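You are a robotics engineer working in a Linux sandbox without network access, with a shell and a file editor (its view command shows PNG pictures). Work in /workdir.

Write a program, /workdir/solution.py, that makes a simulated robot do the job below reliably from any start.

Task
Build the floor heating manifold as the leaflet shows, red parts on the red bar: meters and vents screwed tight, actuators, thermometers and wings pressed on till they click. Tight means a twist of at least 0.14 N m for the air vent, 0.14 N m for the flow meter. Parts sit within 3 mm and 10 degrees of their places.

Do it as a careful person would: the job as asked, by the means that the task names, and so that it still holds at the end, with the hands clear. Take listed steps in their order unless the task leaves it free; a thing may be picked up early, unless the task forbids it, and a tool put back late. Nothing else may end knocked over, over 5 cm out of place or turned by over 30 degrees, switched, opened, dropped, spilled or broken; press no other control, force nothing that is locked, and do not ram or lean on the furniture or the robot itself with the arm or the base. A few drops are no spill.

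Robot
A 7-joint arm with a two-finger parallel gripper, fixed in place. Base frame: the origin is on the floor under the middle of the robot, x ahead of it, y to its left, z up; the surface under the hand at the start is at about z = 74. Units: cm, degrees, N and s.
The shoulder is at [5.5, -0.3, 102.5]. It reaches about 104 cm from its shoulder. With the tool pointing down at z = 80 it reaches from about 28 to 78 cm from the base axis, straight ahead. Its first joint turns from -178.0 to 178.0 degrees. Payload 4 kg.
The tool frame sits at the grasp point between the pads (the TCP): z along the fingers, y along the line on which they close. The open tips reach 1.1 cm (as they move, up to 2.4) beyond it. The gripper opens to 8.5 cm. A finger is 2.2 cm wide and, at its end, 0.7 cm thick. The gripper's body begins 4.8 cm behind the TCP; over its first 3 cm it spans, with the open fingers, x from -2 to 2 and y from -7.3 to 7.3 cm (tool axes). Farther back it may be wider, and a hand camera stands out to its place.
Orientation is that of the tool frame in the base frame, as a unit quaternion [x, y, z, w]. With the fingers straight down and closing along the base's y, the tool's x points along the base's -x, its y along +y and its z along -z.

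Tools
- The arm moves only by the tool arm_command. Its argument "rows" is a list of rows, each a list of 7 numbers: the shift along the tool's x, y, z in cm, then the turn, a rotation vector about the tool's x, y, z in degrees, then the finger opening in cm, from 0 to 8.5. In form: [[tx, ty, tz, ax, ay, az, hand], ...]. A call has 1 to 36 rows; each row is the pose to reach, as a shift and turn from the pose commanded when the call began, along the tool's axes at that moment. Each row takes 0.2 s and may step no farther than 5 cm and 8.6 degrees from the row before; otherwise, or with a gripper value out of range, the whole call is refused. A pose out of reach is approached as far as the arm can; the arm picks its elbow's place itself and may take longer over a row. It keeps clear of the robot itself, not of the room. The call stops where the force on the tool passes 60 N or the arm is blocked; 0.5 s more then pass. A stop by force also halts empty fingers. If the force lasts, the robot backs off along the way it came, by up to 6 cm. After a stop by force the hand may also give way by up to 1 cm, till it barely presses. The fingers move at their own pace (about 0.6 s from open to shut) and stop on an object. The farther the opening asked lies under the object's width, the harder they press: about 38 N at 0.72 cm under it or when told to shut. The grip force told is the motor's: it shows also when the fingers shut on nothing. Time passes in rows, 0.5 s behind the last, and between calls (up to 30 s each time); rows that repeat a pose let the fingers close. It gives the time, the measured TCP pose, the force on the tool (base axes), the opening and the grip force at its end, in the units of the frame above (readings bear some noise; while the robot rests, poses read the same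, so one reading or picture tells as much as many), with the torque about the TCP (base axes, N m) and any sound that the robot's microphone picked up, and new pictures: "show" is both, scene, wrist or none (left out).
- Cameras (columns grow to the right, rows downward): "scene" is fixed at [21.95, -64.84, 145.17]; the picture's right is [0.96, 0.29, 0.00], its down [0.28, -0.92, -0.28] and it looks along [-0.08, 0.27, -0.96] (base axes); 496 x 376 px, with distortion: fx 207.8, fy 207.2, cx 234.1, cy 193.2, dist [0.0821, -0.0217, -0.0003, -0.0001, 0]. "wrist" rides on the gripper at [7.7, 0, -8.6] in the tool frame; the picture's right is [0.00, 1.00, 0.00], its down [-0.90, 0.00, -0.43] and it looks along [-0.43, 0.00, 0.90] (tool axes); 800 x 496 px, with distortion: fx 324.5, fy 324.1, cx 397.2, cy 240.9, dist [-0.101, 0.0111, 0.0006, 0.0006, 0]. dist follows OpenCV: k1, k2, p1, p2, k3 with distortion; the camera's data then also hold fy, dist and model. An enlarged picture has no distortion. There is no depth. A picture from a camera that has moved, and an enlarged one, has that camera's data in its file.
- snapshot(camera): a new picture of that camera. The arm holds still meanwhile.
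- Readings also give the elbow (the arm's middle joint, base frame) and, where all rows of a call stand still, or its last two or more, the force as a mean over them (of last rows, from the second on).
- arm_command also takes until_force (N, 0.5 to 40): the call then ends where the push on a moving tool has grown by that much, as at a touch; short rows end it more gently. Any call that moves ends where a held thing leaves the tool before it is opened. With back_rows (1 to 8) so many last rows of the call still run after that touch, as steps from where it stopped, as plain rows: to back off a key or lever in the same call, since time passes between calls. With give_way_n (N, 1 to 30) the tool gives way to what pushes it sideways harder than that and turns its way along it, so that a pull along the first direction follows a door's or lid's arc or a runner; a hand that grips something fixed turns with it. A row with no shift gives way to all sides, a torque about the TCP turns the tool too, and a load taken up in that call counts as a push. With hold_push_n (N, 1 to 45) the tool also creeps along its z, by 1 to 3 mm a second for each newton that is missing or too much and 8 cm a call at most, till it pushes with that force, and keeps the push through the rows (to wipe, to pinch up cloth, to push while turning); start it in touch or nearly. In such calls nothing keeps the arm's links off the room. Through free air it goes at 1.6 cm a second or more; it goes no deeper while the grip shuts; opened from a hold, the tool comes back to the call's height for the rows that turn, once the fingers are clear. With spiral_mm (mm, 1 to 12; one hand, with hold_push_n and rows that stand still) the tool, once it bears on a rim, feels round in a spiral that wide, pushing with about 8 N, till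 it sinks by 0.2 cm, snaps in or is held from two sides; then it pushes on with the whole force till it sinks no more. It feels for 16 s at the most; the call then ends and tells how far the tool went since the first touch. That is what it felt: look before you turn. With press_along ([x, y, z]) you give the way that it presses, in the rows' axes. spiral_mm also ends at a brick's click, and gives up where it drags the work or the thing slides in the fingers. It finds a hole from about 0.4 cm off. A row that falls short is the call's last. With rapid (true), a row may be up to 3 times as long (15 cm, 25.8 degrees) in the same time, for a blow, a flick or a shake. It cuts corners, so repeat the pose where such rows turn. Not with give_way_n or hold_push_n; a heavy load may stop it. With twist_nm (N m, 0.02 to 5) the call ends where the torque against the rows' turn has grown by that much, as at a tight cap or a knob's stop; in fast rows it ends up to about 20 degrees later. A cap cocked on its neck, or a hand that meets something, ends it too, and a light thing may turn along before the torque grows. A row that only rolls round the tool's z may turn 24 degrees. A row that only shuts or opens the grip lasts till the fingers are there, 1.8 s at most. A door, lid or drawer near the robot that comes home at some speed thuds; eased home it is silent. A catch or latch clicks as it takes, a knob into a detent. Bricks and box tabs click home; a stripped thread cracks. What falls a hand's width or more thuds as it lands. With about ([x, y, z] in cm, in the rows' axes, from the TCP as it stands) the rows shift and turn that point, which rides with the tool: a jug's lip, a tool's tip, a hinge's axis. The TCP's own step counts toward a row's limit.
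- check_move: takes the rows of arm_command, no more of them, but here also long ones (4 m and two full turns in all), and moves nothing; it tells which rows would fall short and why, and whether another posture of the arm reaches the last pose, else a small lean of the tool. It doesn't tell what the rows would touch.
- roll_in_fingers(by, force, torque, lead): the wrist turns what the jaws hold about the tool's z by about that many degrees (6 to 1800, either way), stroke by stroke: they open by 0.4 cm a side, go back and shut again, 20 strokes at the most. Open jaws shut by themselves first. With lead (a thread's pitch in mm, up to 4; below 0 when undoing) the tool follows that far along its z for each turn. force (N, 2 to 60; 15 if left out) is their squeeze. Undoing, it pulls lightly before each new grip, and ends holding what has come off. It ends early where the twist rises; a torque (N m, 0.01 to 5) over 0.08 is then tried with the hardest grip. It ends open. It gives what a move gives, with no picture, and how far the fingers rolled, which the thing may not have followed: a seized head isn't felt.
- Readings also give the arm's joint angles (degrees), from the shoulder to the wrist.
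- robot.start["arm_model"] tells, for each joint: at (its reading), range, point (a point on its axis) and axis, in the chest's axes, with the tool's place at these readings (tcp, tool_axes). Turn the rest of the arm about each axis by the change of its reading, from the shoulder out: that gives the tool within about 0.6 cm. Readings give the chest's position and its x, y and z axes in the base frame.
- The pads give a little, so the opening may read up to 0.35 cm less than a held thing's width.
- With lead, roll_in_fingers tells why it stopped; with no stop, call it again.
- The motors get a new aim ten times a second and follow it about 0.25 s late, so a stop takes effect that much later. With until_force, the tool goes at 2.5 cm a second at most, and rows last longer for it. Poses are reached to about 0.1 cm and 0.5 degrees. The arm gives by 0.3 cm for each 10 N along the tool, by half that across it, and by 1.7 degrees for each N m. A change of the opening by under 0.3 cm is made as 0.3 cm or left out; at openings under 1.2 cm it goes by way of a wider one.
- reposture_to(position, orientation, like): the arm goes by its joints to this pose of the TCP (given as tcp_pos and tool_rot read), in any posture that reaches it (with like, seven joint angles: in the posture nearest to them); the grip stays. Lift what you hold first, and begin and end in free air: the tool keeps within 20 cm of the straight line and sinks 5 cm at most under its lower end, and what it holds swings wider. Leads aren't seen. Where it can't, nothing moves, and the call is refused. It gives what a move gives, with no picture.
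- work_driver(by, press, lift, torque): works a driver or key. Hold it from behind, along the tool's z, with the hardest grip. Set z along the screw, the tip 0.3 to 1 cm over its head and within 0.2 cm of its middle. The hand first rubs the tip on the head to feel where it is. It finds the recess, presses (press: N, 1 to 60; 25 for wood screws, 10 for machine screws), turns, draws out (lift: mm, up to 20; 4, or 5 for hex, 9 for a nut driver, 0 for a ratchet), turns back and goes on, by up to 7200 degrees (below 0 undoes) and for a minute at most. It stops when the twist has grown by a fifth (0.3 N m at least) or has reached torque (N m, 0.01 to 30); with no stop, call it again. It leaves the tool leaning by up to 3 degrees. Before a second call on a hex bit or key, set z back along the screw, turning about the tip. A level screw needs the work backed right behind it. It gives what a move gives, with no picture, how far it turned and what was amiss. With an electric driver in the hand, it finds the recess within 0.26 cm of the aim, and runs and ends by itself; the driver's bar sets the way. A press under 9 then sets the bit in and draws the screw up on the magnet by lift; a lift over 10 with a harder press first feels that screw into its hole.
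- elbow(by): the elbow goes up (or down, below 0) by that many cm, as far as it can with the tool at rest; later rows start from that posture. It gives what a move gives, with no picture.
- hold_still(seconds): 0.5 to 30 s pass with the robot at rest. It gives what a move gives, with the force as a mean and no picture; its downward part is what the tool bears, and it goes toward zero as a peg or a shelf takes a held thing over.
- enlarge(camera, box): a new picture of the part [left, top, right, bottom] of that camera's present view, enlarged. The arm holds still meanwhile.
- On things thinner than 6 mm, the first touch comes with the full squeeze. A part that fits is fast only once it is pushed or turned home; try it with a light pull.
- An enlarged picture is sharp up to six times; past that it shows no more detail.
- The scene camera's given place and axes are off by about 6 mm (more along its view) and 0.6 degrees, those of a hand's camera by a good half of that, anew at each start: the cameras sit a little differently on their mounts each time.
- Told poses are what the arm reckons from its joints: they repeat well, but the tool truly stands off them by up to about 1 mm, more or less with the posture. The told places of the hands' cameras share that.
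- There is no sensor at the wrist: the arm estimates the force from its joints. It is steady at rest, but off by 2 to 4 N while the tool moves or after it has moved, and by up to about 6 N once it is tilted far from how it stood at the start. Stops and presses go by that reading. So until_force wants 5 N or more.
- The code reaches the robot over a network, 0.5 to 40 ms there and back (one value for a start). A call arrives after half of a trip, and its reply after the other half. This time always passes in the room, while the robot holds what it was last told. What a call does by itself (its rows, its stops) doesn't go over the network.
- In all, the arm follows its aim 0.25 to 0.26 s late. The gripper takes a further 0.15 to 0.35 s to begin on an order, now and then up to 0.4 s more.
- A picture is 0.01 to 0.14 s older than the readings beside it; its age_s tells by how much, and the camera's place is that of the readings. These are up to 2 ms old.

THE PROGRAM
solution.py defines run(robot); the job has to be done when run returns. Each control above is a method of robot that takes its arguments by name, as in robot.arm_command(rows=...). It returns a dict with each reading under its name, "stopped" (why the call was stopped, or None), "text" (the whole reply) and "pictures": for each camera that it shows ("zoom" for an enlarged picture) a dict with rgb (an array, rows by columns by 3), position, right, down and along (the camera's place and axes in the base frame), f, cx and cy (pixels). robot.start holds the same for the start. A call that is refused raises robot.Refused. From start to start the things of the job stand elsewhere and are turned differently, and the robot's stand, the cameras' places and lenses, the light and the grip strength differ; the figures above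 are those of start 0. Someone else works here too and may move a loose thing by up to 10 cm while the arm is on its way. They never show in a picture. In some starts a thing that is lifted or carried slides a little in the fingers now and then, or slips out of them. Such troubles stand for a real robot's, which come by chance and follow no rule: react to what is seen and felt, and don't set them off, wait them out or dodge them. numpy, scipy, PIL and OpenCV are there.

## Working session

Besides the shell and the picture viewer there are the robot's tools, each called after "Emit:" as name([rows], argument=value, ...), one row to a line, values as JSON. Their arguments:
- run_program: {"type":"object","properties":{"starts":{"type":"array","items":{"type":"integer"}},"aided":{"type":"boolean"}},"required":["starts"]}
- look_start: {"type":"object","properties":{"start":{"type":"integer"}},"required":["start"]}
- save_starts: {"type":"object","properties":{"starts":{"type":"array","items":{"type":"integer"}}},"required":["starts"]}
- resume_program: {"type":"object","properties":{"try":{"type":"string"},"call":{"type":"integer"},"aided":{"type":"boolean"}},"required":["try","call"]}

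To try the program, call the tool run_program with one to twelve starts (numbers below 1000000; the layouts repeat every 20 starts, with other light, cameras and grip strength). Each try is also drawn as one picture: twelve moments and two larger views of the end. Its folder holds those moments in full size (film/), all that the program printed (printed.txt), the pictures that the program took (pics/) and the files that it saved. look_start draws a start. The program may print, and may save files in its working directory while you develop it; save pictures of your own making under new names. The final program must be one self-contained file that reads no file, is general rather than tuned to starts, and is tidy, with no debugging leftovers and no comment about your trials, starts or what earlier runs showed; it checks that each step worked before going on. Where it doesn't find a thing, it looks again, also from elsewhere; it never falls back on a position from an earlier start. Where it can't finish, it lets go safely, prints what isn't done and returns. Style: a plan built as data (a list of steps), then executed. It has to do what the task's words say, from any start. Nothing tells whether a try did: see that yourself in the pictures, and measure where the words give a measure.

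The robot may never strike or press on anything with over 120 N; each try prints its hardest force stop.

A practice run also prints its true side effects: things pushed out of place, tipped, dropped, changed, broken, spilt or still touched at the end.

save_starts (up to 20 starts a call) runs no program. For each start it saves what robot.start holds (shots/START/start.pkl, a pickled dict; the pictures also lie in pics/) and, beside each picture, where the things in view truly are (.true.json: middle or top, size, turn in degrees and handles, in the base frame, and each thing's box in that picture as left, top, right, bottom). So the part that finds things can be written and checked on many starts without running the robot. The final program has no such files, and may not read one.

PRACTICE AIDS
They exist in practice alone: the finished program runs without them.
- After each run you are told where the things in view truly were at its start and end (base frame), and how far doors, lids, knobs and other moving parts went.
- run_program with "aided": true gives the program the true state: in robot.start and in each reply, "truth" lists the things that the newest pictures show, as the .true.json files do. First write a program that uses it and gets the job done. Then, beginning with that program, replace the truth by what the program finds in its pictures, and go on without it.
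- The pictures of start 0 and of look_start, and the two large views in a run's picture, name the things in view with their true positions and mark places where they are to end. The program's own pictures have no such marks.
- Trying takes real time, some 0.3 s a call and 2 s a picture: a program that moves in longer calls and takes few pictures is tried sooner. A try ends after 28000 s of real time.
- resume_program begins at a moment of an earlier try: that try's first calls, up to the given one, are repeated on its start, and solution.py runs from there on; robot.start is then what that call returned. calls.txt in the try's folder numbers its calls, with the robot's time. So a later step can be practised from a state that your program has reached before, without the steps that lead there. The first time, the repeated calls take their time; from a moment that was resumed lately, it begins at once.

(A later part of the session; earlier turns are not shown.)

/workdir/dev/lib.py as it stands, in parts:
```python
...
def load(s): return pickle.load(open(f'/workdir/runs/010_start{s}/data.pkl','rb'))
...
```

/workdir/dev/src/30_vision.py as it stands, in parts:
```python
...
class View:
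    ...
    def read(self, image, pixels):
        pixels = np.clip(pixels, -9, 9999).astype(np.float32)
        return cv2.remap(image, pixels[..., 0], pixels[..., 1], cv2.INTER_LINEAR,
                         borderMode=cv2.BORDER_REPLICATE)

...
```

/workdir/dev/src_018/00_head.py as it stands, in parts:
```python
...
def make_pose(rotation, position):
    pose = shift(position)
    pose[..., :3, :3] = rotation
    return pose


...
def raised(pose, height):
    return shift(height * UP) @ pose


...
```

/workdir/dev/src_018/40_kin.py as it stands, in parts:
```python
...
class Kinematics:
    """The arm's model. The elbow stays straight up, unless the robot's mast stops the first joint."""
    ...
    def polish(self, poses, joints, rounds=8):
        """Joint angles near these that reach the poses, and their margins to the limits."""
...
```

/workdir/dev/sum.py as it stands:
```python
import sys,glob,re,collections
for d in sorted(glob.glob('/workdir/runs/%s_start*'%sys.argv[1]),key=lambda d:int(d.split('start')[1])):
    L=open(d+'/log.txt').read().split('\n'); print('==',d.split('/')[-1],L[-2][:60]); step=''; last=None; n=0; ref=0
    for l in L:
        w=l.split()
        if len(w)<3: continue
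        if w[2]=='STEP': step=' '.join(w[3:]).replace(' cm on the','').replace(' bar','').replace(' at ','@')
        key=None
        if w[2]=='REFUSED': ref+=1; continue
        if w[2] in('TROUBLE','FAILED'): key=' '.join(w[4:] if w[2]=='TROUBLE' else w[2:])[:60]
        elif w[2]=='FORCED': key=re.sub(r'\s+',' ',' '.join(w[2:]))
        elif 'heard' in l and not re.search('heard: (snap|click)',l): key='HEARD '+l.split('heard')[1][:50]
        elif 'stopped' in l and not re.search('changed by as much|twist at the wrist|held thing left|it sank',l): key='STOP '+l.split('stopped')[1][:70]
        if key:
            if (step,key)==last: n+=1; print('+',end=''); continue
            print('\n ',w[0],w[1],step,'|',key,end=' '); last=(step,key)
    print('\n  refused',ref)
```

Emit:
run_program(starts=[40,41,42,43,44,45,46,47,48,49,50,51], aided=false)

```text
start 40: the program ran to its end; ended at 2067 s after 866 calls; force stops 0; side effects: none; picture: runs/019_start40/film.png
truly, at the start (base frame, cm): heating manifold middle [34.0, -44.9, 78.1], turned -134.0 degrees; locking ring middle [60.2, -18.7, 75.2], turned 127.0 degrees; valve insert middle [8.2, -58.3, 76.0], turned 91.0 degrees; locking ring middle [54.4, -9.9, 75.2], turned -119.0 degrees; valve insert middle [2.9, -67.1, 76.0], turned 16.0 degrees; valve insert middle [-0.7, -62.5, 76.0], turned -123.0 degrees; locking ring middle [47.0, -24.0, 75.2], turned -135.0 degrees; air vent middle [43.8, -13.0, 76.2], turned 163.0 degrees; flow meter middle [62.4, -31.8, 75.2], turned -169.0 degrees; pipe thermometer middle [41.7, -18.8, 76.0], turned -135.0 degrees; air vent middle [24.0, -71.4, 75.6], turned 27.0 degrees; pipe thermometer middle [-8.2, -58.6, 75.5], turned -64.0 degrees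; valve actuator middle [6.7, -75.3, 77.4], turned -135.0 degrees; valve wing middle [12.1, -73.6, 75.5], turned 136.0 degrees; valve actuator middle [17.0, -58.7, 76.6], turned 176.0 degrees; flow meter middle [54.9, -23.1, 75.8], turned 29.0 degrees
truly, at the end (base frame, cm): heating manifold middle [34.0, -44.9, 78.1], turned -134.0 degrees; locking ring middle [28.7, -43.1, 83.9], turned 74.0 degrees; locking ring middle [25.2, -46.7, 83.9], turned 106.0 degrees; locking ring middle [32.2, -39.6, 83.9], turned 134.0 degrees; air vent middle [21.4, -50.8, 83.8], turned -2.0 degrees; flow meter middle [28.7, -43.2, 84.0], turned 158.0 degrees; pipe thermometer middle [36.0, -35.6, 82.3], turned -134.0 degrees; air vent middle [28.6, -57.7, 83.8], turned -140.0 degrees; pipe thermometer middle [43.2, -42.6, 82.3], turned -134.0 degrees; valve actuator middle [39.4, -46.5, 83.6], turned -87.0 degrees; valve wing middle [47.0, -38.6, 82.4], turned -134.0 degrees; valve actuator middle [35.9, -50.1, 83.6], turned 161.0 degrees; flow meter middle [32.2, -39.6, 84.0], turned 33.0 degrees; valve wing middle [39.8, -31.7, 82.4], turned 46.0 degrees; valve actuator middle [32.4, -53.7, 83.6], turned -167.0 degrees; flow meter middle [25.2, -46.8, 84.0], turned 56.0 degrees

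start 41: the program ran to its end; ended at 1961 s after 804 calls; force stops 0; side effects: none; picture: runs/019_start41/film.png
truly, at the start (base frame, cm): heating manifold middle [52.8, -5.3, 78.1], turned -5.0 degrees; locking ring middle [67.2, 39.1, 74.6], turned -168.0 degrees; valve insert middle [49.4, -24.8, 76.0], turned -55.0 degrees; locking ring middle [49.6, 30.0, 75.2], turned -94.0 degrees; valve insert middle [41.9, -40.7, 76.0], turned -19.0 degrees; valve insert middle [49.0, -33.3, 76.1], turned 151.0 degrees; locking ring middle [49.1, 22.0, 75.2], turned -94.0 degrees; air vent middle [44.2, 24.3, 76.2], turned -160.0 degrees; flow meter middle [54.7, 40.5, 75.8], turned 3.0 degrees; pipe thermometer middle [56.3, 31.6, 76.0], turned 74.0 degrees; air vent middle [38.4, -33.5, 76.2], turned 81.0 degrees; pipe thermometer middle [39.6, -26.2, 76.0], turned 116.0 degrees; valve actuator middle [55.9, -44.3, 77.4], turned -93.0 degrees; valve wing middle [64.4, -40.3, 74.9], turned -76.0 degrees; valve actuator middle [56.8, -28.3, 77.4], turned -93.0 degrees; flow meter middle [64.0, 30.3, 75.6], turned 43.0 degrees
truly, at the end (base frame, cm): heating manifold middle [52.8, -5.4, 78.1], turned -5.0 degrees; locking ring middle [59.9, -11.0, 83.9], turned 120.0 degrees; locking ring middle [50.0, -10.2, 83.9], turned -128.0 degrees; locking ring middle [54.9, -10.6, 83.9], turned -147.0 degrees; air vent middle [66.2, -1.5, 83.8], turned 78.0 degrees; flow meter middle [59.9, -11.0, 84.0], turned 51.0 degrees; pipe thermometer middle [44.5, -9.7, 82.3], turned -6.0 degrees; air vent middle [65.4, -11.4, 83.8], turned -110.0 degrees; pipe thermometer middle [45.3, 0.3, 82.3], turned -5.0 degrees; valve actuator middle [55.8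, -0.6, 83.6], turned -46.0 degrees; valve wing middle [39.8, 0.7, 82.4], turned -5.0 degrees; valve actuator middle [50.8, -0.2, 83.6], turned -68.0 degrees; flow meter middle [54.9, -10.6, 84.0], turned -78.0 degrees; valve wing middle [39.0, -9.2, 82.4], turned -5.0 degrees; valve actuator middle [60.7, -1.0, 83.6], turned -51.0 degrees; flow meter middle [49.9, -10.2, 84.0], turned 7.0 degrees

start 42: the program ran to its end; ended at 2095 s after 893 calls; force stops 0; side effects: none; picture: runs/019_start42/film.png
truly, at the start (base frame, cm): heating manifold middle [38.3, -45.5, 78.1], turned 139.0 degrees; locking ring middle [57.3, -19.5, 75.2], turned -25.0 degrees; valve insert middle [-0.1, -71.8, 76.0], turned 55.0 degrees; locking ring middle [63.4, -39.8, 74.6], turned 125.0 degrees; valve insert middle [4.0, -73.1, 76.1], turned -136.0 degrees; valve insert middle [5.1, -59.2, 76.0], turned 108.0 degrees; locking ring middle [61.7, -23.1, 75.2], turned -120.0 degrees; air vent middle [69.0, -19.9, 76.2], turned -154.0 degrees; flow meter middle [58.8, -12.2, 75.7], turned 101.0 degrees; pipe thermometer middle [53.3, -27.4, 76.0], turned 42.0 degrees; air vent middle [3.2, -66.1, 76.2], turned 32.0 degrees; pipe thermometer middle [10.9, -51.4, 76.0], turned 92.0 degrees; valve actuator middle [9.2, -78.5, 77.4], turned -136.0 degrees; valve wing middle [28.2, -73.9, 74.9], turned 178.0 degrees; valve actuator middle [20.9, -66.4, 76.6], turned 20.0 degrees; flow meter middle [70.0, -32.4, 75.2], turned 120.0 degrees
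truly, at the end (base frame, cm): heating manifold middle [38.3, -45.7, 78.1], turned 139.0 degrees; locking ring middle [43.5, -43.6, 83.9], turned -59.0 degrees; locking ring middle [39.8, -40.3, 83.9], turned 97.0 degrees; locking ring middle [35.9, -37.0, 83.9], turned -105.0 degrees; air vent middle [25.3, -40.9, 83.8], turned 165.0 degrees; flow meter middle [43.5, -43.5, 84.0], turned 37.0 degrees; pipe thermometer middle [47.7, -47.2, 82.3], turned 139.0 degrees; air vent middle [31.8, -33.3, 83.8], turned 73.0 degrees; pipe thermometer middle [41.1, -54.7, 82.3], turned 138.0 degrees; valve actuator middle [36.9, -51.1, 83.6], turned -122.0 degrees; valve wing middle [45.2, -58.3, 82.4], turned -41.0 degrees; valve actuator middle [33.2, -47.8, 83.6], turned -176.0 degrees; flow meter middle [36.0, -37.0, 84.0], turned -19.0 degrees; valve wing middle [51.8, -50.8, 82.4], turned -41.0 degrees; valve actuator middle [29.4, -44.5, 83.6], turned 77.0 degrees; flow meter middle [39.8, -40.2, 84.0], turned 67.0 degrees

start 43: the program ran to its end; ended at 2173 s after 944 calls; force stops 0; side effects: none; picture: runs/019_start43/film.png
truly, at the start (base frame, cm): heating manifold middle [57.6, 6.6, 78.1], turned -90.0 degrees; locking ring middle [50.4, 45.4, 75.2], turned 90.0 degrees; valve insert middle [58.1, -17.2, 76.0], turned 91.0 degrees; locking ring middle [70.9, 31.4, 74.6], turned -142.0 degrees; valve insert middle [55.5, -33.5, 76.1], turned -90.0 degrees; valve insert middle [52.4, -24.8, 76.0], turned 134.0 degrees; locking ring middle [55.5, 31.5, 75.2], turned -90.0 degrees; air vent middle [70.3, 48.3, 75.8], turned -16.0 degrees; flow meter middle [57.9, 36.4, 75.7], turned -37.0 degrees; pipe thermometer middle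 [48.0, 31.5, 76.0], turned -90.0 degrees; air vent middle [72.8, -18.6, 75.6], turned 68.0 degrees; pipe thermometer middle [51.0, -14.4, 76.0], turned -86.0 degrees; valve actuator middle [62.5, -36.0, 76.6], turned -66.0 degrees; valve wing middle [49.8, -30.9, 75.5], turned -69.0 degrees; valve actuator middle [63.0, -17.5, 77.4], turned -90.0 degrees; flow meter middle [60.5, 42.2, 75.7], turned 33.0 degrees
truly, at the end (base frame, cm): heating manifold middle [57.2, 6.9, 78.1], turned -91.0 degrees; locking ring middle [52.2, 4.5, 83.9], turned 91.0 degrees; locking ring middle [52.1, -0.4, 83.9], turned -90.0 degrees; locking ring middle [52.2, 9.6, 83.9], turned -58.0 degrees; air vent middle [62.0, -6.2, 83.8], turned -55.0 degrees; flow meter middle [52.2, 9.5, 84.0], turned 117.0 degrees; pipe thermometer middle [52.3, 15.0, 82.3], turned -91.0 degrees; air vent middle [52.0, -6.0, 83.8], turned -80.0 degrees; pipe thermometer middle [62.3, 14.8, 82.3], turned -92.0 degrees; valve actuator middle [62.1, -0.7, 83.6], turned -127.0 degrees; valve wing middle [62.4, 20.3, 82.4], turned 89.0 degrees; valve actuator middle [62.2, 9.3, 83.6], turned -72.0 degrees; valve wing middle [52.4, 20.5, 82.4], turned 89.0 degrees; valve actuator middle [62.2, 4.3, 83.6], turned 1.0 degrees; flow meter middle [52.1, -0.5, 84.0], turned -106.0 degrees; supply parts board middle [55.5, 39.7, 74.8], turned -90.0 degrees

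start 44: the program ran to its end; ended at 2103 s after 923 calls; force stops 0; side effects: none; picture: runs/019_start44/film.png
truly, at the start (base frame, cm): heating manifold middle [39.2, -41.5, 78.1], turned 167.0 degrees; locking ring middle [66.4, -20.7, 75.2], turned -159.0 degrees; valve insert middle [2.3, -60.7, 76.0], turned -55.0 degrees; locking ring middle [59.8, -26.4, 75.2], turned 129.0 degrees; valve insert middle [9.3, -65.2, 76.0], turned -71.0 degrees; valve insert middle [18.8, -65.8, 76.0], turned -86.0 degrees; locking ring middle [71.5, -31.3, 74.6], turned 149.0 degrees; air vent middle [62.5, -30.2, 76.2], turned 159.0 degrees; flow meter middle [55.4, -22.9, 75.7], turned -64.0 degrees; pipe thermometer middle [51.5, -11.9, 76.0], turned -74.0 degrees; air vent middle [8.8, -59.0, 77.5], turned -135.0 degrees; pipe thermometer middle [-5.6, -63.0, 75.5], turned -144.0 degrees; valve actuator middle [9.6, -74.6, 76.6], turned 28.0 degrees; valve wing middle [31.5, -71.7, 74.9], turned 45.0 degrees; valve actuator middle [24.1, -60.3, 76.6], turned 29.0 degrees; flow meter middle [77.7, -25.6, 75.2], turned 18.0 degrees
truly, at the end (base frame, cm): heating manifold middle [39.2, -41.2, 78.1], turned 167.0 degrees; locking ring middle [42.7, -36.9, 83.9], turned 109.0 degrees; locking ring middle [37.9, -35.8, 83.9], turned 154.0 degrees; locking ring middle [33.0, -34.6, 83.9], turned 113.0 degrees; air vent middle [25.4, -43.1, 83.8], turned 50.0 degrees; flow meter middle [37.9, -35.8, 84.0], turned 24.0 degrees; pipe thermometer middle [48.1, -38.2, 82.3], turned 167.0 degrees; air vent middle [27.7, -33.4, 83.8], turned -114.0 degrees; pipe thermometer middle [45.8, -47.9, 82.3], turned 166.0 degrees; valve actuator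 middle [30.7, -44.4, 83.6], turned 38.0 degrees; valve wing middle [51.2, -49.2, 82.4], turned -13.0 degrees; valve actuator middle [40.5, -46.7, 83.6], turned 68.0 degrees; flow meter middle [33.0, -34.6, 84.0], turned -117.0 degrees; valve wing middle [53.5, -39.5, 82.4], turned 167.0 degrees; valve actuator middle [35.6, -45.5, 83.6], turned 176.0 degrees; flow meter middle [42.8, -36.9, 84.0], turned -133.0 degrees

start 45: the program ran to its end; ended at 2 s after 2 calls; force stops 0; side effects: none; picture: runs/019_start45/film.png
truly, at the start (base frame, cm): heating manifold middle [53.2, -7.3, 78.1], turned -88.0 degrees; locking ring middle [54.9, 30.9, 75.2], turned -92.0 degrees; valve insert middle [48.4, -31.9, 76.1], turned 54.0 degrees; locking ring middle [45.9, 18.8, 75.2], turned 96.0 degrees; valve insert middle [50.3, -45.3, 76.0], turned 99.0 degrees; valve insert middle [57.9, -46.9, 76.0], turned -18.0 degrees; locking ring middle [50.6, 29.6, 75.2], turned -93.0 degrees; air vent middle [42.2, 30.2, 76.2], turned -78.0 degrees; flow meter middle [64.9, 34.6, 75.6], turned -3.0 degrees; pipe thermometer middle [39.6, 21.6, 76.0], turned 14.0 degrees; air vent middle [39.4, -40.2, 77.4], turned -142.0 degrees; pipe thermometer middle [51.1, -51.4, 76.0], turned 64.0 degrees; valve actuator middle [44.7, -50.3, 76.6], turned 77.0 degrees; valve wing middle [67.4, -44.7, 74.9], turned 114.0 degrees; valve actuator middle [58.0, -32.5, 77.4], turned -90.0 degrees; flow meter middle [58.0, 24.5, 77.7], turned -90.0 degrees
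truly, at the end (base frame, cm): heating manifold middle [53.2, -7.3, 78.1], turned -88.0 degrees; locking ring middle [54.9, 30.9, 75.2], turned -92.0 degrees; valve insert middle [48.4, -31.9, 76.1], turned 54.0 degrees; locking ring middle [45.9, 18.8, 75.2], turned 96.0 degrees; valve insert middle [50.3, -45.3, 76.0], turned 99.0 degrees; valve insert middle [57.9, -46.9, 76.0], turned -18.0 degrees; locking ring middle [50.6, 29.6, 75.2], turned -93.0 degrees; air vent middle [42.2, 30.2, 76.2], turned -78.0 degrees; flow meter middle [64.9, 34.6, 75.6], turned -3.0 degrees; pipe thermometer middle [39.6, 21.6, 76.0], turned 14.0 degrees; air vent middle [39.4, -40.2, 77.4], turned -142.0 degrees; pipe thermometer middle [51.1, -51.4, 76.0], turned 64.0 degrees; valve actuator middle [44.7, -50.3, 76.6], turned 77.0 degrees; valve wing middle [67.4, -44.7, 74.9], turned 114.0 degrees; valve actuator middle [58.0, -32.5, 77.4], turned -90.0 degrees; flow meter middle [58.0, 24.5, 77.7], turned -90.0 degrees
Stopped: 'int' object has no attribute 'shape'. Not done: flow meter at -5 cm on the red bar; flow meter at 0 cm on the red bar; flow meter at 5 cm on the red bar; locking ring at -5 cm on the red bar; locking ring at 0 cm on the red bar; locking ring at 5 cm on the red bar; valve insert at -5 cm on the blue bar; valve insert at 0 cm on the blue bar; valve insert at 5 cm on the blue bar; air vent at 10.5 cm on the red bar; air vent at 10.5 cm on the blue bar; actuator at -5 cm on the blue bar; actuator at 0 cm on the blue bar; actuator at 5 cm on the blue bar; red thermometer at -10.5 cm on the red bar; blue thermometer at -10.5 cm on the blue bar; red wing at -16 cm on the red bar; blue wing at -16 cm on the blue bar

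start 46: the program ran to its end; ended at 2032 s after 852 calls; force stops 0; side effects: none; picture: runs/019_start46/film.png
truly, at the start (base frame, cm): heating manifold middle [34.9, 38.5, 78.1], turned -47.0 degrees; locking ring middle [14.7, 51.9, 75.2], turned 120.0 degrees; valve insert middle [50.8, 24.0, 76.0], turned 115.0 degrees; locking ring middle [0.9, 56.6, 75.2], turned -68.0 degrees; valve insert middle [64.2, 30.8, 75.4], turned 125.0 degrees; valve insert middle [54.6, 18.5, 76.0], turned 115.0 degrees; locking ring middle [10.3, 57.7, 75.2], turned 56.0 degrees; air vent middle [7.7, 50.1, 76.2], turned 163.0 degrees; flow meter middle [10.0, 73.2, 75.7], turned -25.0 degrees; pipe thermometer middle [-4.2, 61.7, 76.0], turned -29.0 degrees; air vent middle [72.0, 23.5, 75.6], turned -83.0 degrees; pipe thermometer middle [47.5, 16.8, 76.0], turned 6.0 degrees; valve actuator middle [68.2, 13.8, 77.4], turned -45.0 degrees; valve wing middle [60.4, 4.5, 75.5], turned 157.0 degrees; valve actuator middle [56.9, 25.1, 77.4], turned -45.0 degrees; flow meter middle [23.0, 73.6, 75.2], turned 24.0 degrees
truly, at the end (base frame, cm): heating manifold middle [34.9, 38.6, 78.1], turned -47.0 degrees; locking ring middle [29.6, 37.0, 83.9], turned 140.0 degrees; pipe thermometer middle [25.8, 41.0, 82.3], turned -47.0 degrees; air vent middle [47.4, 32.5, 83.8], turned -42.0 degrees; pipe thermometer middle [33.1, 47.8, 82.3], turned -47.0 degrees; valve actuator middle [40.2, 40.1, 83.6], turned 34.0 degrees; valve wing middle [29.3, 51.8, 82.4], turned 133.0 degrees; valve actuator middle [36.8, 43.8, 83.6], turned -14.0 degrees; valve wing middle [22.0, 45.0, 82.4], turned -47.0 degrees; valve actuator middle [43.7, 36.5,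 83.6], turned 25.0 degrees; flow meter middle [29.5, 37.0, 84.0], turned 123.0 degrees; supply parts board middle [11.3, 60.1, 74.8], turned -45.0 degrees; manifold leaflet middle [54.1, 63.6, 87.3], turned -38.0 degrees

start 47: the program ran to its end; ended at 1962 s after 837 calls; force stops 0; side effects: none; picture: runs/019_start47/film.png
truly, at the start (base frame, cm): heating manifold middle [37.3, -38.1, 78.1], turned 145.0 degrees; locking ring middle [62.3, -5.6, 75.2], turned 5.0 degrees; valve insert middle [27.3, -56.4, 75.6], turned -31.0 degrees; locking ring middle [73.1, -20.4, 74.6], turned -45.0 degrees; valve insert middle [26.7, -66.5, 75.4], turned 100.0 degrees; valve insert middle [6.4, -62.3, 76.0], turned 72.0 degrees; locking ring middle [49.9, -19.7, 75.2], turned -137.0 degrees; air vent middle [50.6, -8.7, 77.5], turned -137.0 degrees; flow meter middle [65.5, -27.5, 75.2], turned 139.0 degrees; pipe thermometer middle [52.3, -14.3, 76.0], turned 34.0 degrees; air vent middle [3.9, -55.4, 77.5], turned -131.0 degrees; pipe thermometer middle [9.9, -45.3, 76.0], turned -48.0 degrees; valve actuator middle [8.3, -69.9, 76.6], turned 107.0 degrees; valve wing middle [-1.4, -61.4, 75.7], turned -131.0 degrees; valve actuator middle [18.8, -59.1, 76.6], turned 34.0 degrees; flow meter middle [68.8, -15.5, 75.7], turned 173.0 degrees
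truly, at the end (base frame, cm): heating manifold middle [37.2, -38.1, 78.1], turned 145.0 degrees; locking ring middle [42.0, -35.4, 83.9], turned -92.0 degrees; air vent middle [23.6, -34.8, 83.8], turned -177.0 degrees; flow meter middle [42.1, -35.4, 84.0], turned -6.0 degrees; pipe thermometer middle [46.6, -38.6, 82.3], turned 145.0 degrees; pipe thermometer middle [40.9, -46.8, 82.3], turned 145.0 degrees; valve actuator middle [36.4, -43.7, 83.6], turned -162.0 degrees; valve wing middle [45.4, -49.9, 82.4], turned -34.0 degrees; valve actuator middle [32.3, -40.8, 83.6], turned 24.0 degrees; valve wing middle [51.1, -41.7, 82.4], turned -34.0 degrees; valve actuator middle [28.2, -38.0, 83.6], turned 45.0 degrees; manifold leaflet middle [58.7, -63.2, 87.3], turned -127.0 degrees; supply parts board middle [55.5, -14.3, 74.8], turned -136.0 degrees; return parts board middle [9.5, -60.3, 74.8], turned -131.0 degrees

start 48: the program ran to its end; ended at 2332 s after 1015 calls; force stops 0; side effects: none; picture: runs/019_start48/film.png
truly, at the start (base frame, cm): heating manifold middle [64.6, -2.9, 78.1], turned -94.0 degrees; locking ring middle [76.0, 30.4, 74.6], turned -29.0 degrees; valve insert middle [60.5, -27.5, 76.1], turned -90.0 degrees; locking ring middle [57.8, 36.2, 75.2], turned -109.0 degrees; valve insert middle [56.4, -40.2, 76.0], turned 93.0 degrees; valve insert middle [65.2, -38.4, 76.0], turned 56.0 degrees; locking ring middle [58.8, 23.4, 75.2], turned -90.0 degrees; air vent middle [52.9, 28.7, 76.2], turned 96.0 degrees; flow meter middle [63.7, 40.2, 75.7], turned 33.0 degrees; pipe thermometer middle [75.5, 24.1, 75.4], turned -110.0 degrees; air vent middle [70.9, -28.4, 76.2], turned 89.0 degrees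; pipe thermometer middle [49.6, -27.4, 76.0], turned 51.0 degrees; valve actuator middle [68.0, -43.5, 77.4], turned -90.0 degrees; valve wing middle [53.0, -43.5, 75.7], turned -90.0 degrees; valve actuator middle [65.1, -28.0, 76.6], turned -1.0 degrees; flow meter middle [63.2, 30.6, 75.7], turned -30.0 degrees
truly, at the end (base frame, cm): heating manifold middle [64.3, -3.0, 78.1], turned -94.0 degrees; locking ring middle [58.8, -10.1, 83.9], turned 20.0 degrees; locking ring middle [59.1, -5.1, 83.9], turned 165.0 degrees; locking ring middle [59.5, -0.1, 83.9], turned -58.0 degrees; air vent middle [53.4, 29.0, 76.2], turned -68.0 degrees; flow meter middle [58.8, -10.1, 84.0], turned 98.0 degrees; pipe thermometer middle [59.9, 5.4, 82.3], turned -94.0 degrees; air vent middle [68.3, -16.3, 83.8], turned 114.0 degrees; pipe thermometer middle [69.9, 4.6, 82.3], turned -94.0 degrees; valve actuator middle [69.5, -0.8, 83.6], turned -73.0 degrees; valve wing middle [70.3, 10.1, 82.4], turned 86.0 degrees; valve actuator middle [69.1, -5.8, 83.6], turned 162.0 degrees; flow meter middle [59.5, -0.1, 84.0], turned -77.0 degrees; valve wing middle [60.3, 10.9, 82.4], turned 86.0 degrees; valve actuator middle [68.7, -10.8, 83.6], turned -160.0 degrees; flow meter middle [59.1, -5.1, 84.0], turned 11.0 degrees
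FAILED air vent at 10.5 cm on the red bar the arm finds no way

start 49: the program ran to its end; ended at 2301 s after 971 calls; force stops 0; side effects: none; picture: runs/019_start49/film.png
truly, at the start (base frame, cm): heating manifold middle [54.6, -13.5, 78.1], turned -91.0 degrees; locking ring middle [59.1, 14.3, 75.2], turned -170.0 degrees; valve insert middle [44.6, -56.1, 76.0], turned -179.0 degrees; locking ring middle [60.2, 26.0, 75.2], turned 62.0 degrees; valve insert middle [59.7, -42.2, 76.0], turned -173.0 degrees; valve insert middle [71.9, -39.4, 75.4], turned -102.0 degrees; locking ring middle [71.7, 12.8, 74.6], turned 123.0 degrees; air vent middle [52.6, 22.2, 76.2], turned -95.0 degrees; flow meter middle [52.9, 15.5, 75.8], turned -113.0 degrees; pipe thermometer middle [43.2, 13.7, 76.0], turned 24.0 degrees; air vent middle [55.2, -48.8, 76.2], turned 80.0 degrees; pipe thermometer middle [49.3, -34.7, 76.0], turned 53.0 degrees; valve actuator middle [64.8, -54.9, 76.6], turned 74.0 degrees; valve wing middle [45.1, -43.2, 75.5], turned 33.0 degrees; valve actuator middle [63.0, -37.5, 77.4], turned -90.0 degrees; flow meter middle [65.5, 20.8, 75.9], turned -158.0 degrees
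truly, at the end (base frame, cm): heating manifold middle [54.4, -13.6, 78.1], turned -91.0 degrees; locking ring middle [49.2, -21.0, 83.9], turned 129.0 degrees; locking ring middle [49.3, -16.0, 83.9], turned -69.0 degrees; locking ring middle [49.4, -11.0, 83.9], turned 50.0 degrees; air vent middle [49.1, -26.4, 83.8], turned -158.0 degrees; flow meter middle [49.3, -16.0, 84.0], turned -52.0 degrees; pipe thermometer middle [49.6, -5.5, 82.3], turned -92.0 degrees; air vent middle [59.0, -26.7, 83.8], turned 34.0 degrees; pipe thermometer middle [59.6, -5.7, 82.3], turned -92.0 degrees; valve actuator middle [59.2, -21.2, 83.6], turned -177.0 degrees; valve wing middle [59.7, -0.2, 82.4], turned 89.0 degrees; valve actuator middle [59.4, -11.2, 83.6], turned -66.0 degrees; flow meter middle [49.2, -20.9, 84.0], turned -43.0 degrees; valve wing middle [49.7, 0.0, 82.4], turned -92.0 degrees; valve actuator middle [59.3, -16.2, 83.6], turned 13.0 degrees; flow meter middle [49.4, -11.0, 84.0], turned 118.0 degrees

start 50: the program ran to its end; ended at 1984 s after 828 calls; force stops 0; side effects: none; picture: runs/019_start50/film.png
truly, at the start (base frame, cm): heating manifold middle [56.2, -4.3, 78.1], turned 171.0 degrees; locking ring middle [55.3, 34.8, 75.2], turned -18.0 degrees; valve insert middle [54.0, -32.2, 76.1], turned -91.0 degrees; locking ring middle [58.7, 21.2, 75.2], turned 111.0 degrees; valve insert middle [61.0, -40.8, 76.0], turned -78.0 degrees; valve insert middle [51.0, -42.1, 76.0], turned -34.0 degrees; locking ring middle [45.2, 19.0, 75.2], turned 32.0 degrees; air vent middle [48.0, 24.5, 77.5], turned -90.0 degrees; flow meter middle [60.4, 31.8, 75.7], turned -85.0 degrees; pipe thermometer middle [71.2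, 36.4, 75.4], turned -96.0 degrees; air vent middle [46.4, -40.1, 77.5], turned -91.0 degrees; pipe thermometer middle [46.7, -28.3, 76.0], turned -106.0 degrees; valve actuator middle [57.6, -51.1, 76.6], turned 171.0 degrees; valve wing middle [46.3, -48.1, 75.7], turned -91.0 degrees; valve actuator middle [61.5, -32.3, 77.4], turned -91.0 degrees; flow meter middle [50.2, 17.2, 75.7], turned 116.0 degrees
truly, at the end (base frame, cm): heating manifold middle [55.6, -4.3, 78.1], turned 172.0 degrees; locking ring middle [58.7, 0.3, 83.9], turned -67.0 degrees; locking ring middle [53.8, 1.0, 83.9], turned -32.0 degrees; locking ring middle [48.9, 1.7, 83.9], turned 42.0 degrees; air vent middle [43.4, 2.4, 83.8], turned -110.0 degrees; flow meter middle [53.8, 1.0, 84.0], turned -82.0 degrees; pipe thermometer middle [64.2, -0.4, 82.3], turned 172.0 degrees; air vent middle [42.0, -7.5, 83.8], turned -45.0 degrees; pipe thermometer middle [62.9, -10.3, 82.3], turned 172.0 degrees; valve actuator middle [52.5, -8.9, 83.6], turned 115.0 degrees; valve wing middle [68.3, -11.1, 82.4], turned -8.0 degrees; valve actuator middle [57.4, -9.6, 83.6], turned -67.0 degrees; flow meter middle [58.8, 0.3, 84.0], turned -68.0 degrees; valve wing middle [69.7, -1.2, 82.4], turned 172.0 degrees; valve actuator middle [47.5, -8.2, 83.6], turned 3.0 degrees; flow meter middle [48.9, 1.7, 84.0], turned 45.0 degrees

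start 51: the program ran to its end; ended at 1972 s after 825 calls; force stops 0; side effects: none; picture: runs/019_start51/film.png
truly, at the start (base frame, cm): heating manifold middle [54.6, 12.1, 78.1], turned -85.0 degrees; locking ring middle [66.9, 52.6, 74.6], turned 38.0 degrees; valve insert middle [51.8, -14.6, 76.1], turned 158.0 degrees; locking ring middle [50.3, 51.2, 75.2], turned -152.0 degrees; valve insert middle [65.9, -23.5, 75.4], turned 56.0 degrees; valve insert middle [46.2, -17.2, 76.0], turned 56.0 degrees; locking ring middle [50.5, 36.5, 75.2], turned -90.0 degrees; air vent middle [67.7, 45.8, 75.6], turned -22.0 degrees; flow meter middle [47.7, 54.0, 75.8], turned -67.0 degrees; pipe thermometer middle [57.1, 50.5, 76.0], turned -95.0 degrees; air vent middle [67.1, -13.6, 75.6], turned -44.0 degrees; pipe thermometer middle [43.7, -9.9, 76.0], turned -47.0 degrees; valve actuator middle [57.5, -29.1, 77.4], turned -90.0 degrees; valve wing middle [39.9, -24.5, 75.5], turned -23.0 degrees; valve actuator middle [57.6, -13.1, 77.4], turned -90.0 degrees; flow meter middle [48.1, 42.7, 75.7], turned 101.0 degrees
truly, at the end (base frame, cm): heating manifold middle [54.5, 12.1, 78.1], turned -86.0 degrees; locking ring middle [50.1, 4.2, 83.9], turned -69.0 degrees; locking ring middle [49.3, 14.2, 83.9], turned -141.0 degrees; locking ring middle [49.7, 9.2, 83.9], turned -77.0 degrees; air vent middle [50.5, -1.2, 83.8], turned 105.0 degrees; flow meter middle [50.1, 4.3, 84.0], turned -13.0 degrees; pipe thermometer middle [48.9, 19.7, 82.3], turned -86.0 degrees; air vent middle [60.5, -0.5, 83.8], turned 61.0 degrees; pipe thermometer middle [58.9, 20.5, 82.3], turned -86.0 degrees; valve actuator middle [59.3, 15.0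, 83.6], turned -55.0 degrees; valve wing middle [58.5, 26.0, 82.4], turned 93.0 degrees; valve actuator middle [59.7, 10.0, 83.6], turned -26.0 degrees; flow meter middle [49.7, 9.2, 84.0], turned -118.0 degrees; valve wing middle [48.5, 25.2, 82.4], turned -86.0 degrees; valve actuator middle [60.1, 5.0, 83.6], turned -20.0 degrees; flow meter middle [49.4, 14.2, 84.0], turned -102.0 degrees
```

```bash
cd /workdir; cat runs/019_start45/log.txt | cut -c1-220; ls runs/019_start45 runs/019_start45/pics; grep -n -E "STEP|TROUBLE|PLAN|FAILED" runs/019_start48/log.txt | awk '/air vent at 10.5 cm on the red/{f=1} f' | head -24 | cut -c1-200
```

```text
   0    0 TROUBLE in travel : the arm finds no way RSS 109
   0    0 TROUBLE in travel : the arm finds no way
   0    0 TROUBLE in travel : the arm finds no way
   0    0 TROUBLE in travel : the arm finds no way
   0    0 TROUBLE in travel : the arm finds no way
   1    2   . arm_ [45.89, -1.97, 116.51] F [1.0, -1.7, -1.1] Tz -0.16 g 8.52 j [ 79  40 110 145]
   2    2   . arm_ [45.89, -1.96, 116.44] F [1.0, -1.7, -0.7] Tz -0.13 g 8.52 j [ 79  40 110 144]
   2    2 END cpu 0 rss 109
runs/019_start45:
calls.txt
film
film.png
log.txt
pics
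printed.txt
solution.py

runs/019_start45/pics:
000_scene.json
000_scene.png
000_wrist.json
000_wrist.png
580: 548 1423 STEP air vent at 10.5 cm on the red bar
581: 548 1423 PLAN air vent [52.9  27.4  76.19] tilt 90 -> [59.5  31.5  74.57] tilt 0 cost 27.9 w 3.2 o 4.8 lean -29 59
594: 559 1439 TROUBLE in travel : the part slipped out
598: 562 1443 TROUBLE in travel : the arm finds no way
599: 562 1443 TROUBLE in travel : the arm finds no way
600: 562 1443 TROUBLE in travel : the arm finds no way
603: 562 1443 PLAN air vent [ 70.12 -28.49  76.17] tilt 90 -> [59.24 30.97 76.17] tilt 90 cost 35.6 w 5.8 o 7.4 lean 0 0
604: 562 1443 TROUBLE in travel : the arm finds no way
607: 564 1447 PLAN air vent [ 70.12 -28.49  76.17] tilt 90 -> [59.24 30.97 76.17] tilt 90 cost 35.6 w 5.8 o 7.4 lean 0 0
608: 564 1447 TROUBLE in travel : the arm finds no way
611: 566 1450 PLAN air vent [ 70.12 -28.49  76.17] tilt 90 -> [59.24 30.97 76.17] tilt 90 cost 35.6 w 5.8 o 7.4 lean 0 0
612: 566 1450 TROUBLE in travel : the arm finds no way
615: 568 1453 PLAN air vent [ 70.12 -28.49  76.17] tilt 90 -> [59.24 30.97 76.17] tilt 90 cost 35.6 w 5.8 o 7.4 lean 0 0
616: 568 1453 TROUBLE in travel : the arm finds no way
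619: 570 1456 PLAN air vent [ 70.12 -28.49  76.17] tilt 90 -> [59.24 30.97 76.17] tilt 90 cost 35.6 w 5.8 o 7.4 lean 0 0
620: 570 1456 TROUBLE in travel : the arm finds no way
623: 572 1459 PLAN air vent [ 70.12 -28.49  76.17] tilt 90 -> [59.24 30.97 76.17] tilt 90 cost 35.6 w 5.8 o 7.4 lean 0 0
624: 572 1459 TROUBLE in travel : the arm finds no way
627: 574 1462 PLAN air vent [ 70.12 -28.49  76.17] tilt 90 -> [59.24 30.97 76.17] tilt 90 cost 35.6 w 5.8 o 7.4 lean 0 0
628: 574 1462 TROUBLE in travel : the arm finds no way
631: 576 1465 PLAN air vent [ 70.12 -28.49  76.17] tilt 90 -> [59.24 30.97 76.17] tilt 90 cost 35.6 w 5.8 o 7.4 lean 0 0
632: 576 1465 TROUBLE in travel : the arm finds no way
635: 578 1468 PLAN air vent [ 70.12 -28.49  76.17] tilt 90 -> [59.24 30.97 76.17] tilt 90 cost 35.6 w 5.8 o 7.4 lean 0 0
636: 578 1468 TROUBLE in travel : the arm finds no way
```

```bash
cd /workdir; python dev/sum.py 019 | cut -c1-260
```

```text
== 019_start40  866 2067 END cpu 100 rss 288

  816 1978 blue wing@-16 blue | advance : the fingers met something on the way to the part 
  822 1988 blue wing@-16 blue | travel : the arm finds no way 
  refused 0
== 019_start41  804 1961 END cpu 96 rss 287

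  refused 0
== 019_start42  893 2095 END cpu 116 rss 288

  216 636 flow meter@5 red | travel : the part slipped out 
  508 1329 air vent@10.5 blue | travel : the part slipped out 
  refused 0
== 019_start43  943 2173 END cpu 121 rss 310

  555 1412 air vent@10.5 blue | travel : the part slipped out 
  908 2121 blue wing@-16 blue | seat_load : the part has shifted in the fingers 
  refused 1
== 019_start44  923 2103 END cpu 115 rss 291

  refused 0
== 019_start45    2    2 END cpu 0 rss 109

  0 0  | travel : the arm finds no way RSS 109 
  0 0  | travel : the arm finds no way +++
  refused 0
== 019_start46  852 2032 END cpu 106 rss 292

  356 983 locking ring@5 red | advance : the fingers missed the part 
  477 1181 air vent@10.5 red | travel : the part slipped out 
  refused 0
== 019_start47  837 1962 END cpu 99 rss 290

  refused 0
== 019_start48 1015 2332 END cpu 246 rss 304

  265 756 flow meter@5 red | travel : the part slipped out 
  309 870 flow meter@5 red | advance : the part is not where it was 
  496 1332 valve insert@0 blue | advance : the part is not where it was 
  559 1439 air vent@10.5 red | travel : the part slipped out 
  562 1443 air vent@10.5 red | travel : the arm finds no way +++++++++++++++++++++++++
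  608 1514 air vent@10.5 red | FAILED air vent at 10.5 cm on the red bar the arm finds no w 
  608 1514 air vent@10.5 blue | travel : the arm finds no way +++
  refused 0
== 019_start49  971 2301 END cpu 135 rss 289

  841 2066 red wing@-16 red | HEARD : thud stopped in row 15: the held thing left the  
  841 2066 red wing@-16 red | travel : the part slipped out +
  refused 0
== 019_start50  828 1984 END cpu 115 rss 297

  67 166 flow meter@-5 red | travel : the part slipped out +
  271 758 flow meter@5 red | travel : the part slipped out 
  670 1727 actuator@5 blue | travel : the part slipped out 
  refused 0
== 019_start51  817 1972 END cpu 101 rss 288

  287 877 locking ring@0 red | advance : the part is not where it was 
  refused 8
```

```bash
cd /workdir; sed -n 582,612p runs/019_start48/log.txt | cut -c1-200; grep -n "608 1514" -A22 runs/019_start48/log.txt | tail -22 | cut -c1-170; head -c 1200 runs/019_start45/calls.txt; grep -h REFUSED runs/019_start*/log.txt | cut -c1-250
```

```text
 549 1427   . arm_ [68.64, -10.87, 91.34] F [0.9, -1.1, 0.6] Tz -0.07 g 3.33 j [-4  4 78 -6]
 550 1429   . repo [54.12, 27.53, 86.22] F [-0.3, -1.4, -0.9] Tz -0.13 g 3.37 j [  0  -9 108 -20]
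 551 1430   . arm_ [54.2, 27.5, 83.53] F [0.3, -2.2, -0.5] Tz -0.31 g 3.37 j [  0  -9 105 -19]
 552 1431   . arm_ [54.15, 27.5, 83.48] F [0.6, -1.2, -0.5] Tz -0.23 g 4.85 j [  0  -9 105 -19]
 553 1431 CONFIRM True [0.91] moved [ 0.06 -0.05  0.  ] 
 554 1432   . arm_ [54.24, 27.43, 83.47] F [0.3, -1.8, -0.7] Tz -0.27 g 4.85 j [  0  -9 105 -19]
 555 1436   . arm_ ('until_force', 7) [54.23, 27.42, 77.39] F [0.9, -1.6, -1.3] Tz -0.05 g 4.85 j [  0  -9  99 -18]
 556 1437   . arm_ [54.27, 27.46, 77.46] F [-0.1, -1.5, -0.7] Tz 0.03 g 3.18 j [  0  -9  99 -18]
 557 1437 NOTE [0.93] moved [0. 0. 0.] [0. 0. 0.] bias [ 0.1   0.06 -0.14] 
 558 1438   . arm_ [54.18, 27.47, 79.41] F [0.6, -1.1, -1.8] Tz -0.14 g 3.18 j [  0  -9 101 -18]
 558 1438 GLIDE False 0 [-31.   2.  -0. -21. -65.  16. 112.]
 559 1439   . arm_ [54.21, 27.46, 88.72] F [-0.1, -1.4, 0.8] Tz -0.24 g 0.0 j [ -1  -9 112 -20] stopped in row 4: the held thing left the tool; the commanded pose is 
 559 1439 TROUBLE in travel : the part slipped out
 560 1440   . arm_ [54.22, 27.47, 88.73] F [0.0, -0.8, 0.7] Tz -0.17 g 0.0 j [ -1  -9 112 -20]
 561 1441   . arm_ [54.15, 27.41, 93.28] F [0.9, -1.6, -1.5] Tz -0.06 g 0.0 j [-11  -2 118 -24] out of reach, approached as far as the arm can: row 3 (row 3: joint 6 
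 562 1443   . arm_ [54.14, 27.43, 93.23] F [-0.7, -2.1, -0.4] Tz -0.13 g 5.03 j [-11  -2 118 -24]
 562 1443 TROUBLE in travel : the arm finds no way
 562 1443 TROUBLE in travel : the arm finds no way
 562 1443 TROUBLE in travel : the arm finds no way
 562 1443   TRUE []
 562 1443 SURVEY [52.91 27.33 87.46] (18,) 9 [('wing', 51, 35, 101), ('mete', 67, 2, 90), ('ther', 75, 24, 0)]
 562 1443 PLAN air vent [ 70.12 -28.49  76.17] tilt 90 -> [59.24 30.97 76.17] tilt 90 cost 35.6 w 5.8 o 7.4 lean 0 0
 562 1443 TROUBLE in travel : the arm finds no way
 563 1446   . arm_ [54.01, 27.39, 93.91] F [1.1, -1.0, -2.3] Tz -0.12 g 5.03 j [-11  -2 118 -24] out of reach, approached as far as the arm can: row 1 (row 1: joint 6 
 564 1447   . arm_ [54.01, 27.38, 93.91] F [1.3, -1.0, -2.5] Tz -0.11 g 5.03 j [-11  -2 118 -24]
 564 1447 PLAN air vent [ 70.12 -28.49  76.17] tilt 90 -> [59.24 30.97 76.17] tilt 90 cost 35.6 w 5.8 o 7.4 lean 0 0
 564 1447 TROUBLE in travel : the arm finds no way
 565 1449   . arm_ [54.01, 27.36, 94.67] F [0.3, -1.0, -1.1] Tz -0.05 g 5.03 j [-11  -2 118 -24] out of reach, approached as far as the arm can: row 1 (row 1: joint 6 
 566 1450   . arm_ [54.02, 27.37, 94.68] F [0.4, -0.9, -1.3] Tz -0.04 g 5.03 j [-11  -2 118 -24]
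 566 1450 PLAN air vent [ 70.12 -28.49  76.17] tilt 90 -> [59.24 30.97 76.17] tilt 90 cost 35.6 w 5.8 o 7.4 lean 0 0
 566 1450 TROUBLE in travel : the arm finds no way
699- 609 1516   . arm_ [53.12, 26.47, 106.64] F [0.6, -1.0, 0.1] Tz -0.11 g 5.03 j [-13  -4 118 -26] out of reach, approached as far as the arm can: row 1 (row 1: joint 6
700- 610 1517   . arm_ [53.12, 26.47, 106.66] F [0.5, -1.1, -0.1] Tz -0.11 g 5.03 j [-13  -4 118 -26]
701- 610 1517 PLAN air vent [ 70.12 -28.49  76.17] tilt 90 -> [59.24 30.97 76.17] tilt 90 cost 33.6 w 5.8 o 7.4 lean 0 0
702- 610 1517 TROUBLE in travel : the arm finds no way
703- 611 1519   . arm_ [53.07, 26.46, 107.2] F [0.8, -1.4, -1.0] Tz -0.15 g 5.03 j [-13  -4 118 -27] out of reach, approached as far as the arm can: row 1 (row 1: joint 6
704- 612 1520   . arm_ [53.06, 26.47, 107.22] F [0.8, -1.4, -0.9] Tz -0.15 g 5.03 j [-13  -4 118 -27]
705- 612 1520 PLAN air vent [ 70.12 -28.49  76.17] tilt 90 -> [59.24 30.97 76.17] tilt 90 cost 33.6 w 5.8 o 7.4 lean 0 0
706- 612 1520 TROUBLE in travel : the arm finds no way
707- 613 1522   . arm_ [53.11, 26.33, 107.75] F [1.0, -1.0, -0.8] Tz -0.1 g 5.03 j [-13  -4 118 -27] out of reach, approached as far as the arm can: row 1 (row 1: joint 6
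708- 614 1523   . arm_ [53.11, 26.34, 107.76] F [0.9, -1.0, -0.9] Tz -0.09 g 5.03 j [-13  -4 118 -27]
709- 614 1523 PLAN air vent [ 70.12 -28.49  76.17] tilt 90 -> [59.24 30.97 76.17] tilt 90 cost 33.6 w 5.8 o 7.4 lean 0 0
710- 614 1523 TROUBLE in travel : the arm finds no way
711- 615 1525   . arm_ [53.12, 26.3, 108.29] F [-0.5, -1.2, -1.1] Tz -0.2 g 5.03 j [-13  -4 117 -27] out of reach, approached as far as the arm can: row 1 (row 1: joint 6
712- 616 1526   . arm_ [53.11, 26.31, 108.32] F [-0.5, -1.2, -1.1] Tz -0.2 g 5.03 j [-13  -4 117 -27]
713- 616 1526 PLAN air vent [ 70.12 -28.49  76.17] tilt 90 -> [59.24 30.97 76.17] tilt 90 cost 33.6 w 5.8 o 7.4 lean 0 0
714- 617 1531   . repo [69.62, -28.53, 83.74] F [0.5, -0.2, 0.7] Tz -0.18 g 5.03 j [-2  2 82 25]
715- 618 1532   . arm_ [69.63, -28.51, 83.74] F [1.0, -1.1, -0.2] Tz -0.16 g 7.44 j [-2  2 82 26]
716- 619 1532 CONFIRM True [0.73] moved [0.06 0.04 0.  ] 
717- 620 1533   . arm_ [69.7, -28.4, 83.76] F [0.7, -0.1, -0.2] Tz -0.18 g 7.44 j [-2  2 82 25]
718- 621 1537   . arm_ ('until_force', 7) [69.66, -28.44, 77.72] F [0.0, -0.3, 0.2] Tz -0.01 g 7.44 j [ 0  0 75 26]
719- 622 1539   . arm_ [69.72, -28.47, 77.87] F [0.6, -1.6, 1.4] Tz 0.05 g 5.77 j [ 0  0 74 26]
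720- 623 1539 NOTE [0.9] moved [0. 0. 0.] [ 0. -0. -0.] bias [ 0.06  0.06 -0.14] 
1 1.6 s arm_command
2 2.3 s arm_command
  68  170 REFUSED reposture_to it found no way there; nothing moved {'position': array([53.8, 37.7, 87.1]), 'orientation': array([ 0.9, -0.2,  0.5,  0.1]), 'like': array([  64.2,   53.2,    0. ,   89.8,   74.1,   63.8, -138. ])}
  34   94 REFUSED reposture_to it found no way there; nothing moved {'position': array([ 36.3, -14.9, 105.6]), 'orientation': array([-0.5,  0.9, -0.2,  0.2]), 'like': array([-30.6, -13.4,   0. , 122.3,  -6.5,  45.1, -90.7])}
  34   94 REFUSED reposture_to it found no way there; nothing moved {'position': array([ 36.3, -14.9, 105.6]), 'orientation': array([-0.5,  0.9, -0.2,  0.2]), 'like': array([-30.6, -13.4,   0. , 122.3,  -6.5,  45.1, -90.7])}
  34   94 REFUSED reposture_to it found no way there; nothing moved {'position': array([ 36.3, -14.9, 105.6]), 'orientation': array([-0.5,  0.9, -0.2,  0.2]), 'like': array([-30.6, -13.4,   0. , 122.3,  -6.5,  45.1, -90.7])}
  36   98 REFUSED reposture_to it found no way there; nothing moved {'position': array([ 36.3, -14.9, 105.6]), 'orientation': array([-0.5,  0.9, -0.2,  0.2]), 'like': array([-30.6, -13.4,   0. , 122.3,  -6.5,  45.1, -90.7])}
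  36   98 REFUSED reposture_to it found no way there; nothing moved {'position': array([ 36.3, -14.9, 105.6]), 'orientation': array([-0.5,  0.9, -0.2,  0.2]), 'like': array([-30.6, -13.4,   0. , 122.3,  -6.5,  45.1, -90.7])}
  37  100 REFUSED reposture_to it found no way there; nothing moved {'position': array([ 35.4, -13.1, 118. ]), 'orientation': array([-0.5,  0.8, -0.3,  0.2]), 'like': array([-26.6, -28.2,   0. , 115.5,  -3.3,  50.9, -82.4])}
  37  100 REFUSED reposture_to it found no way there; nothing moved {'position': array([ 36.3, -14.9, 105.6]), 'orientation': array([-0.5,  0.9, -0.2,  0.2]), 'like': array([-30.6, -13.4,   0. , 122.3,  -6.5,  45.1, -90.7])}
  39  103 REFUSED reposture_to it found no way there; nothing moved {'position': array([ 36.3, -14.9, 105.6]), 'orientation': array([-0.5,  0.9, -0.2,  0.2]), 'like': array([-30.6, -13.4,   0. , 122.3,  -6.5,  45.1, -90.7])}
```

Emit:
save_starts(starts=[45])

```text
shots/45: start.pkl, pics/000_scene.true.json, pics/000_wrist.true.json
```

```bash
cd /workdir; cat > dev/t44.py <<'E'
exec(open('/workdir/dev/lib.py').read())
import re
for f in sorted(glob.glob('shots/*/start.pkl'),key=lambda f:int(f.split('/')[1])):
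    s=pickle.load(open(f,'rb')); print(f.split('/')[1],s['tcp_pos'],s['joint angles'])
s=pickle.load(open('shots/45/start.pkl','rb')); K=Kinematics(s); print(K.limits.T)
T=make_pose(Rotation.from_quat(s['tool_rot']).as_matrix(),s['tcp_pos'])
for h in (0,3,7): print(K.polish(raised(T,h)[None],[s['joint angles']],12))
E
python dev/t44.py; for r in runs/01[789]_start*; do echo -n "${r#runs/} "; head -1 $r/log.txt | cut -c1-120; done | awk '{print}' | grep -v "repo" | head -30
```

```text
0 [26.08, -35.83, 104.44] [-60.9, 14.6, 0.1, 89.8, -0.1, 75.6, -119.0]
1 [44.47, 31.25, 106.53] [33.1, 26.2, -9.9, 69.4, 4.3, 84.7, 137.5]
2 [5.96, -42.11, 104.27] [-89.7, 16.0, 0.8, 88.2, -0.2, 75.8, -89.5]
3 [46.06, -28.85, 101.54] [-21.1, 27.4, 24.0, 78.0, -11.1, 76.9, -134.8]
4 [49.87, -18.55, 103.37] [2.7, 26.6, 41.2, 79.8, -17.4, 79.9, -141.5]
5 [28.81, -35.91, 105.9] [-57.9, 16.1, -0.3, 85.1, 0.0, 78.8, -122.4]
6 [17.77, 42.4, 103.05] [74.8, 18.9, 0.7, 86.3, -0.2, 74.7, 105.9]
7 [40.17, -27.71, 109.31] [-23.0, 17.8, 23.4, 77.5, -7.0, 86.1, -134.2]
8 [39.23, -23.97, 111.06] [-15.6, 13.5, 27.2, 80.3, -6.1, 87.7, -137.6]
9 [25.31, -38.36, 109.13] [-50.2, 16.1, 18.5, 79.7, -5.1, 85.1, -111.5]
10 [49.92, -7.38, 102.67] [23.6, 24.2, 49.9, 87.1, -18.7, 77.4, -152.2]
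11 [48.18, -25.07, 105.67] [-9.0, 27.4, 36.9, 73.0, -16.1, 84.8, -135.8]
12 [45.26, 7.54, 107.73] [-35.1, 26.2, -71.1, 85.1, 24.8, 86.3, 144.5]
13 [49.05, 23.41, 108.28] [10.3, 28.0, -32.3, 67.2, 14.7, 88.6, 140.1]
14 [37.05, 31.57, 106.86] [42.7, 18.4, -3.7, 80.1, 1.2, 81.5, 133.6]
15 [17.23, -33.46, 110.17] [-70.4, 5.4, 1.4, 90.5, -0.1, 84.1, -108.1]
16 [19.35, -41.7, 105.73] [-72.4, 17.9, 0.0, 82.9, 0.0, 79.3, -107.6]
17 [42.68, -7.83, 108.11] [19.5, 9.5, 38.4, 91.3, -6.0, 81.3, -160.7]
18 [28.78, -35.85, 108.98] [-54.8, 15.3, 4.0, 80.4, -1.1, 84.3, -121.2]
19 [4.23, -37.4, 107.31] [-91.6, 8.9, 1.6, 91.7, -0.3, 79.4, -86.8]
45 [45.89, -1.93, 110.45] [124.9, -40.9, 79.3, 83.9, 41.1, 101.7, 141.0]
[[-175. -126. -175.   12. -140.    0. -175.]
 [ 175.  126.  175.  145.  140.  117.  175.]]
(array([[ 92.  , -15.81,  79.3 ,  82.31,  29.11,  89.82, 160.66]]), array([-99.]))
(array([[ 92.  , -18.4 ,  79.3 ,  76.64,  29.07,  94.88, 162.37]]), array([-99.]))
(array([[ 92.  , -20.26,  79.3 ,  68.28,  34.91, 105.43, 160.49]]), array([-99.]))
019_start45    0    0 TROUBLE in travel : the arm finds no way RSS 109
```

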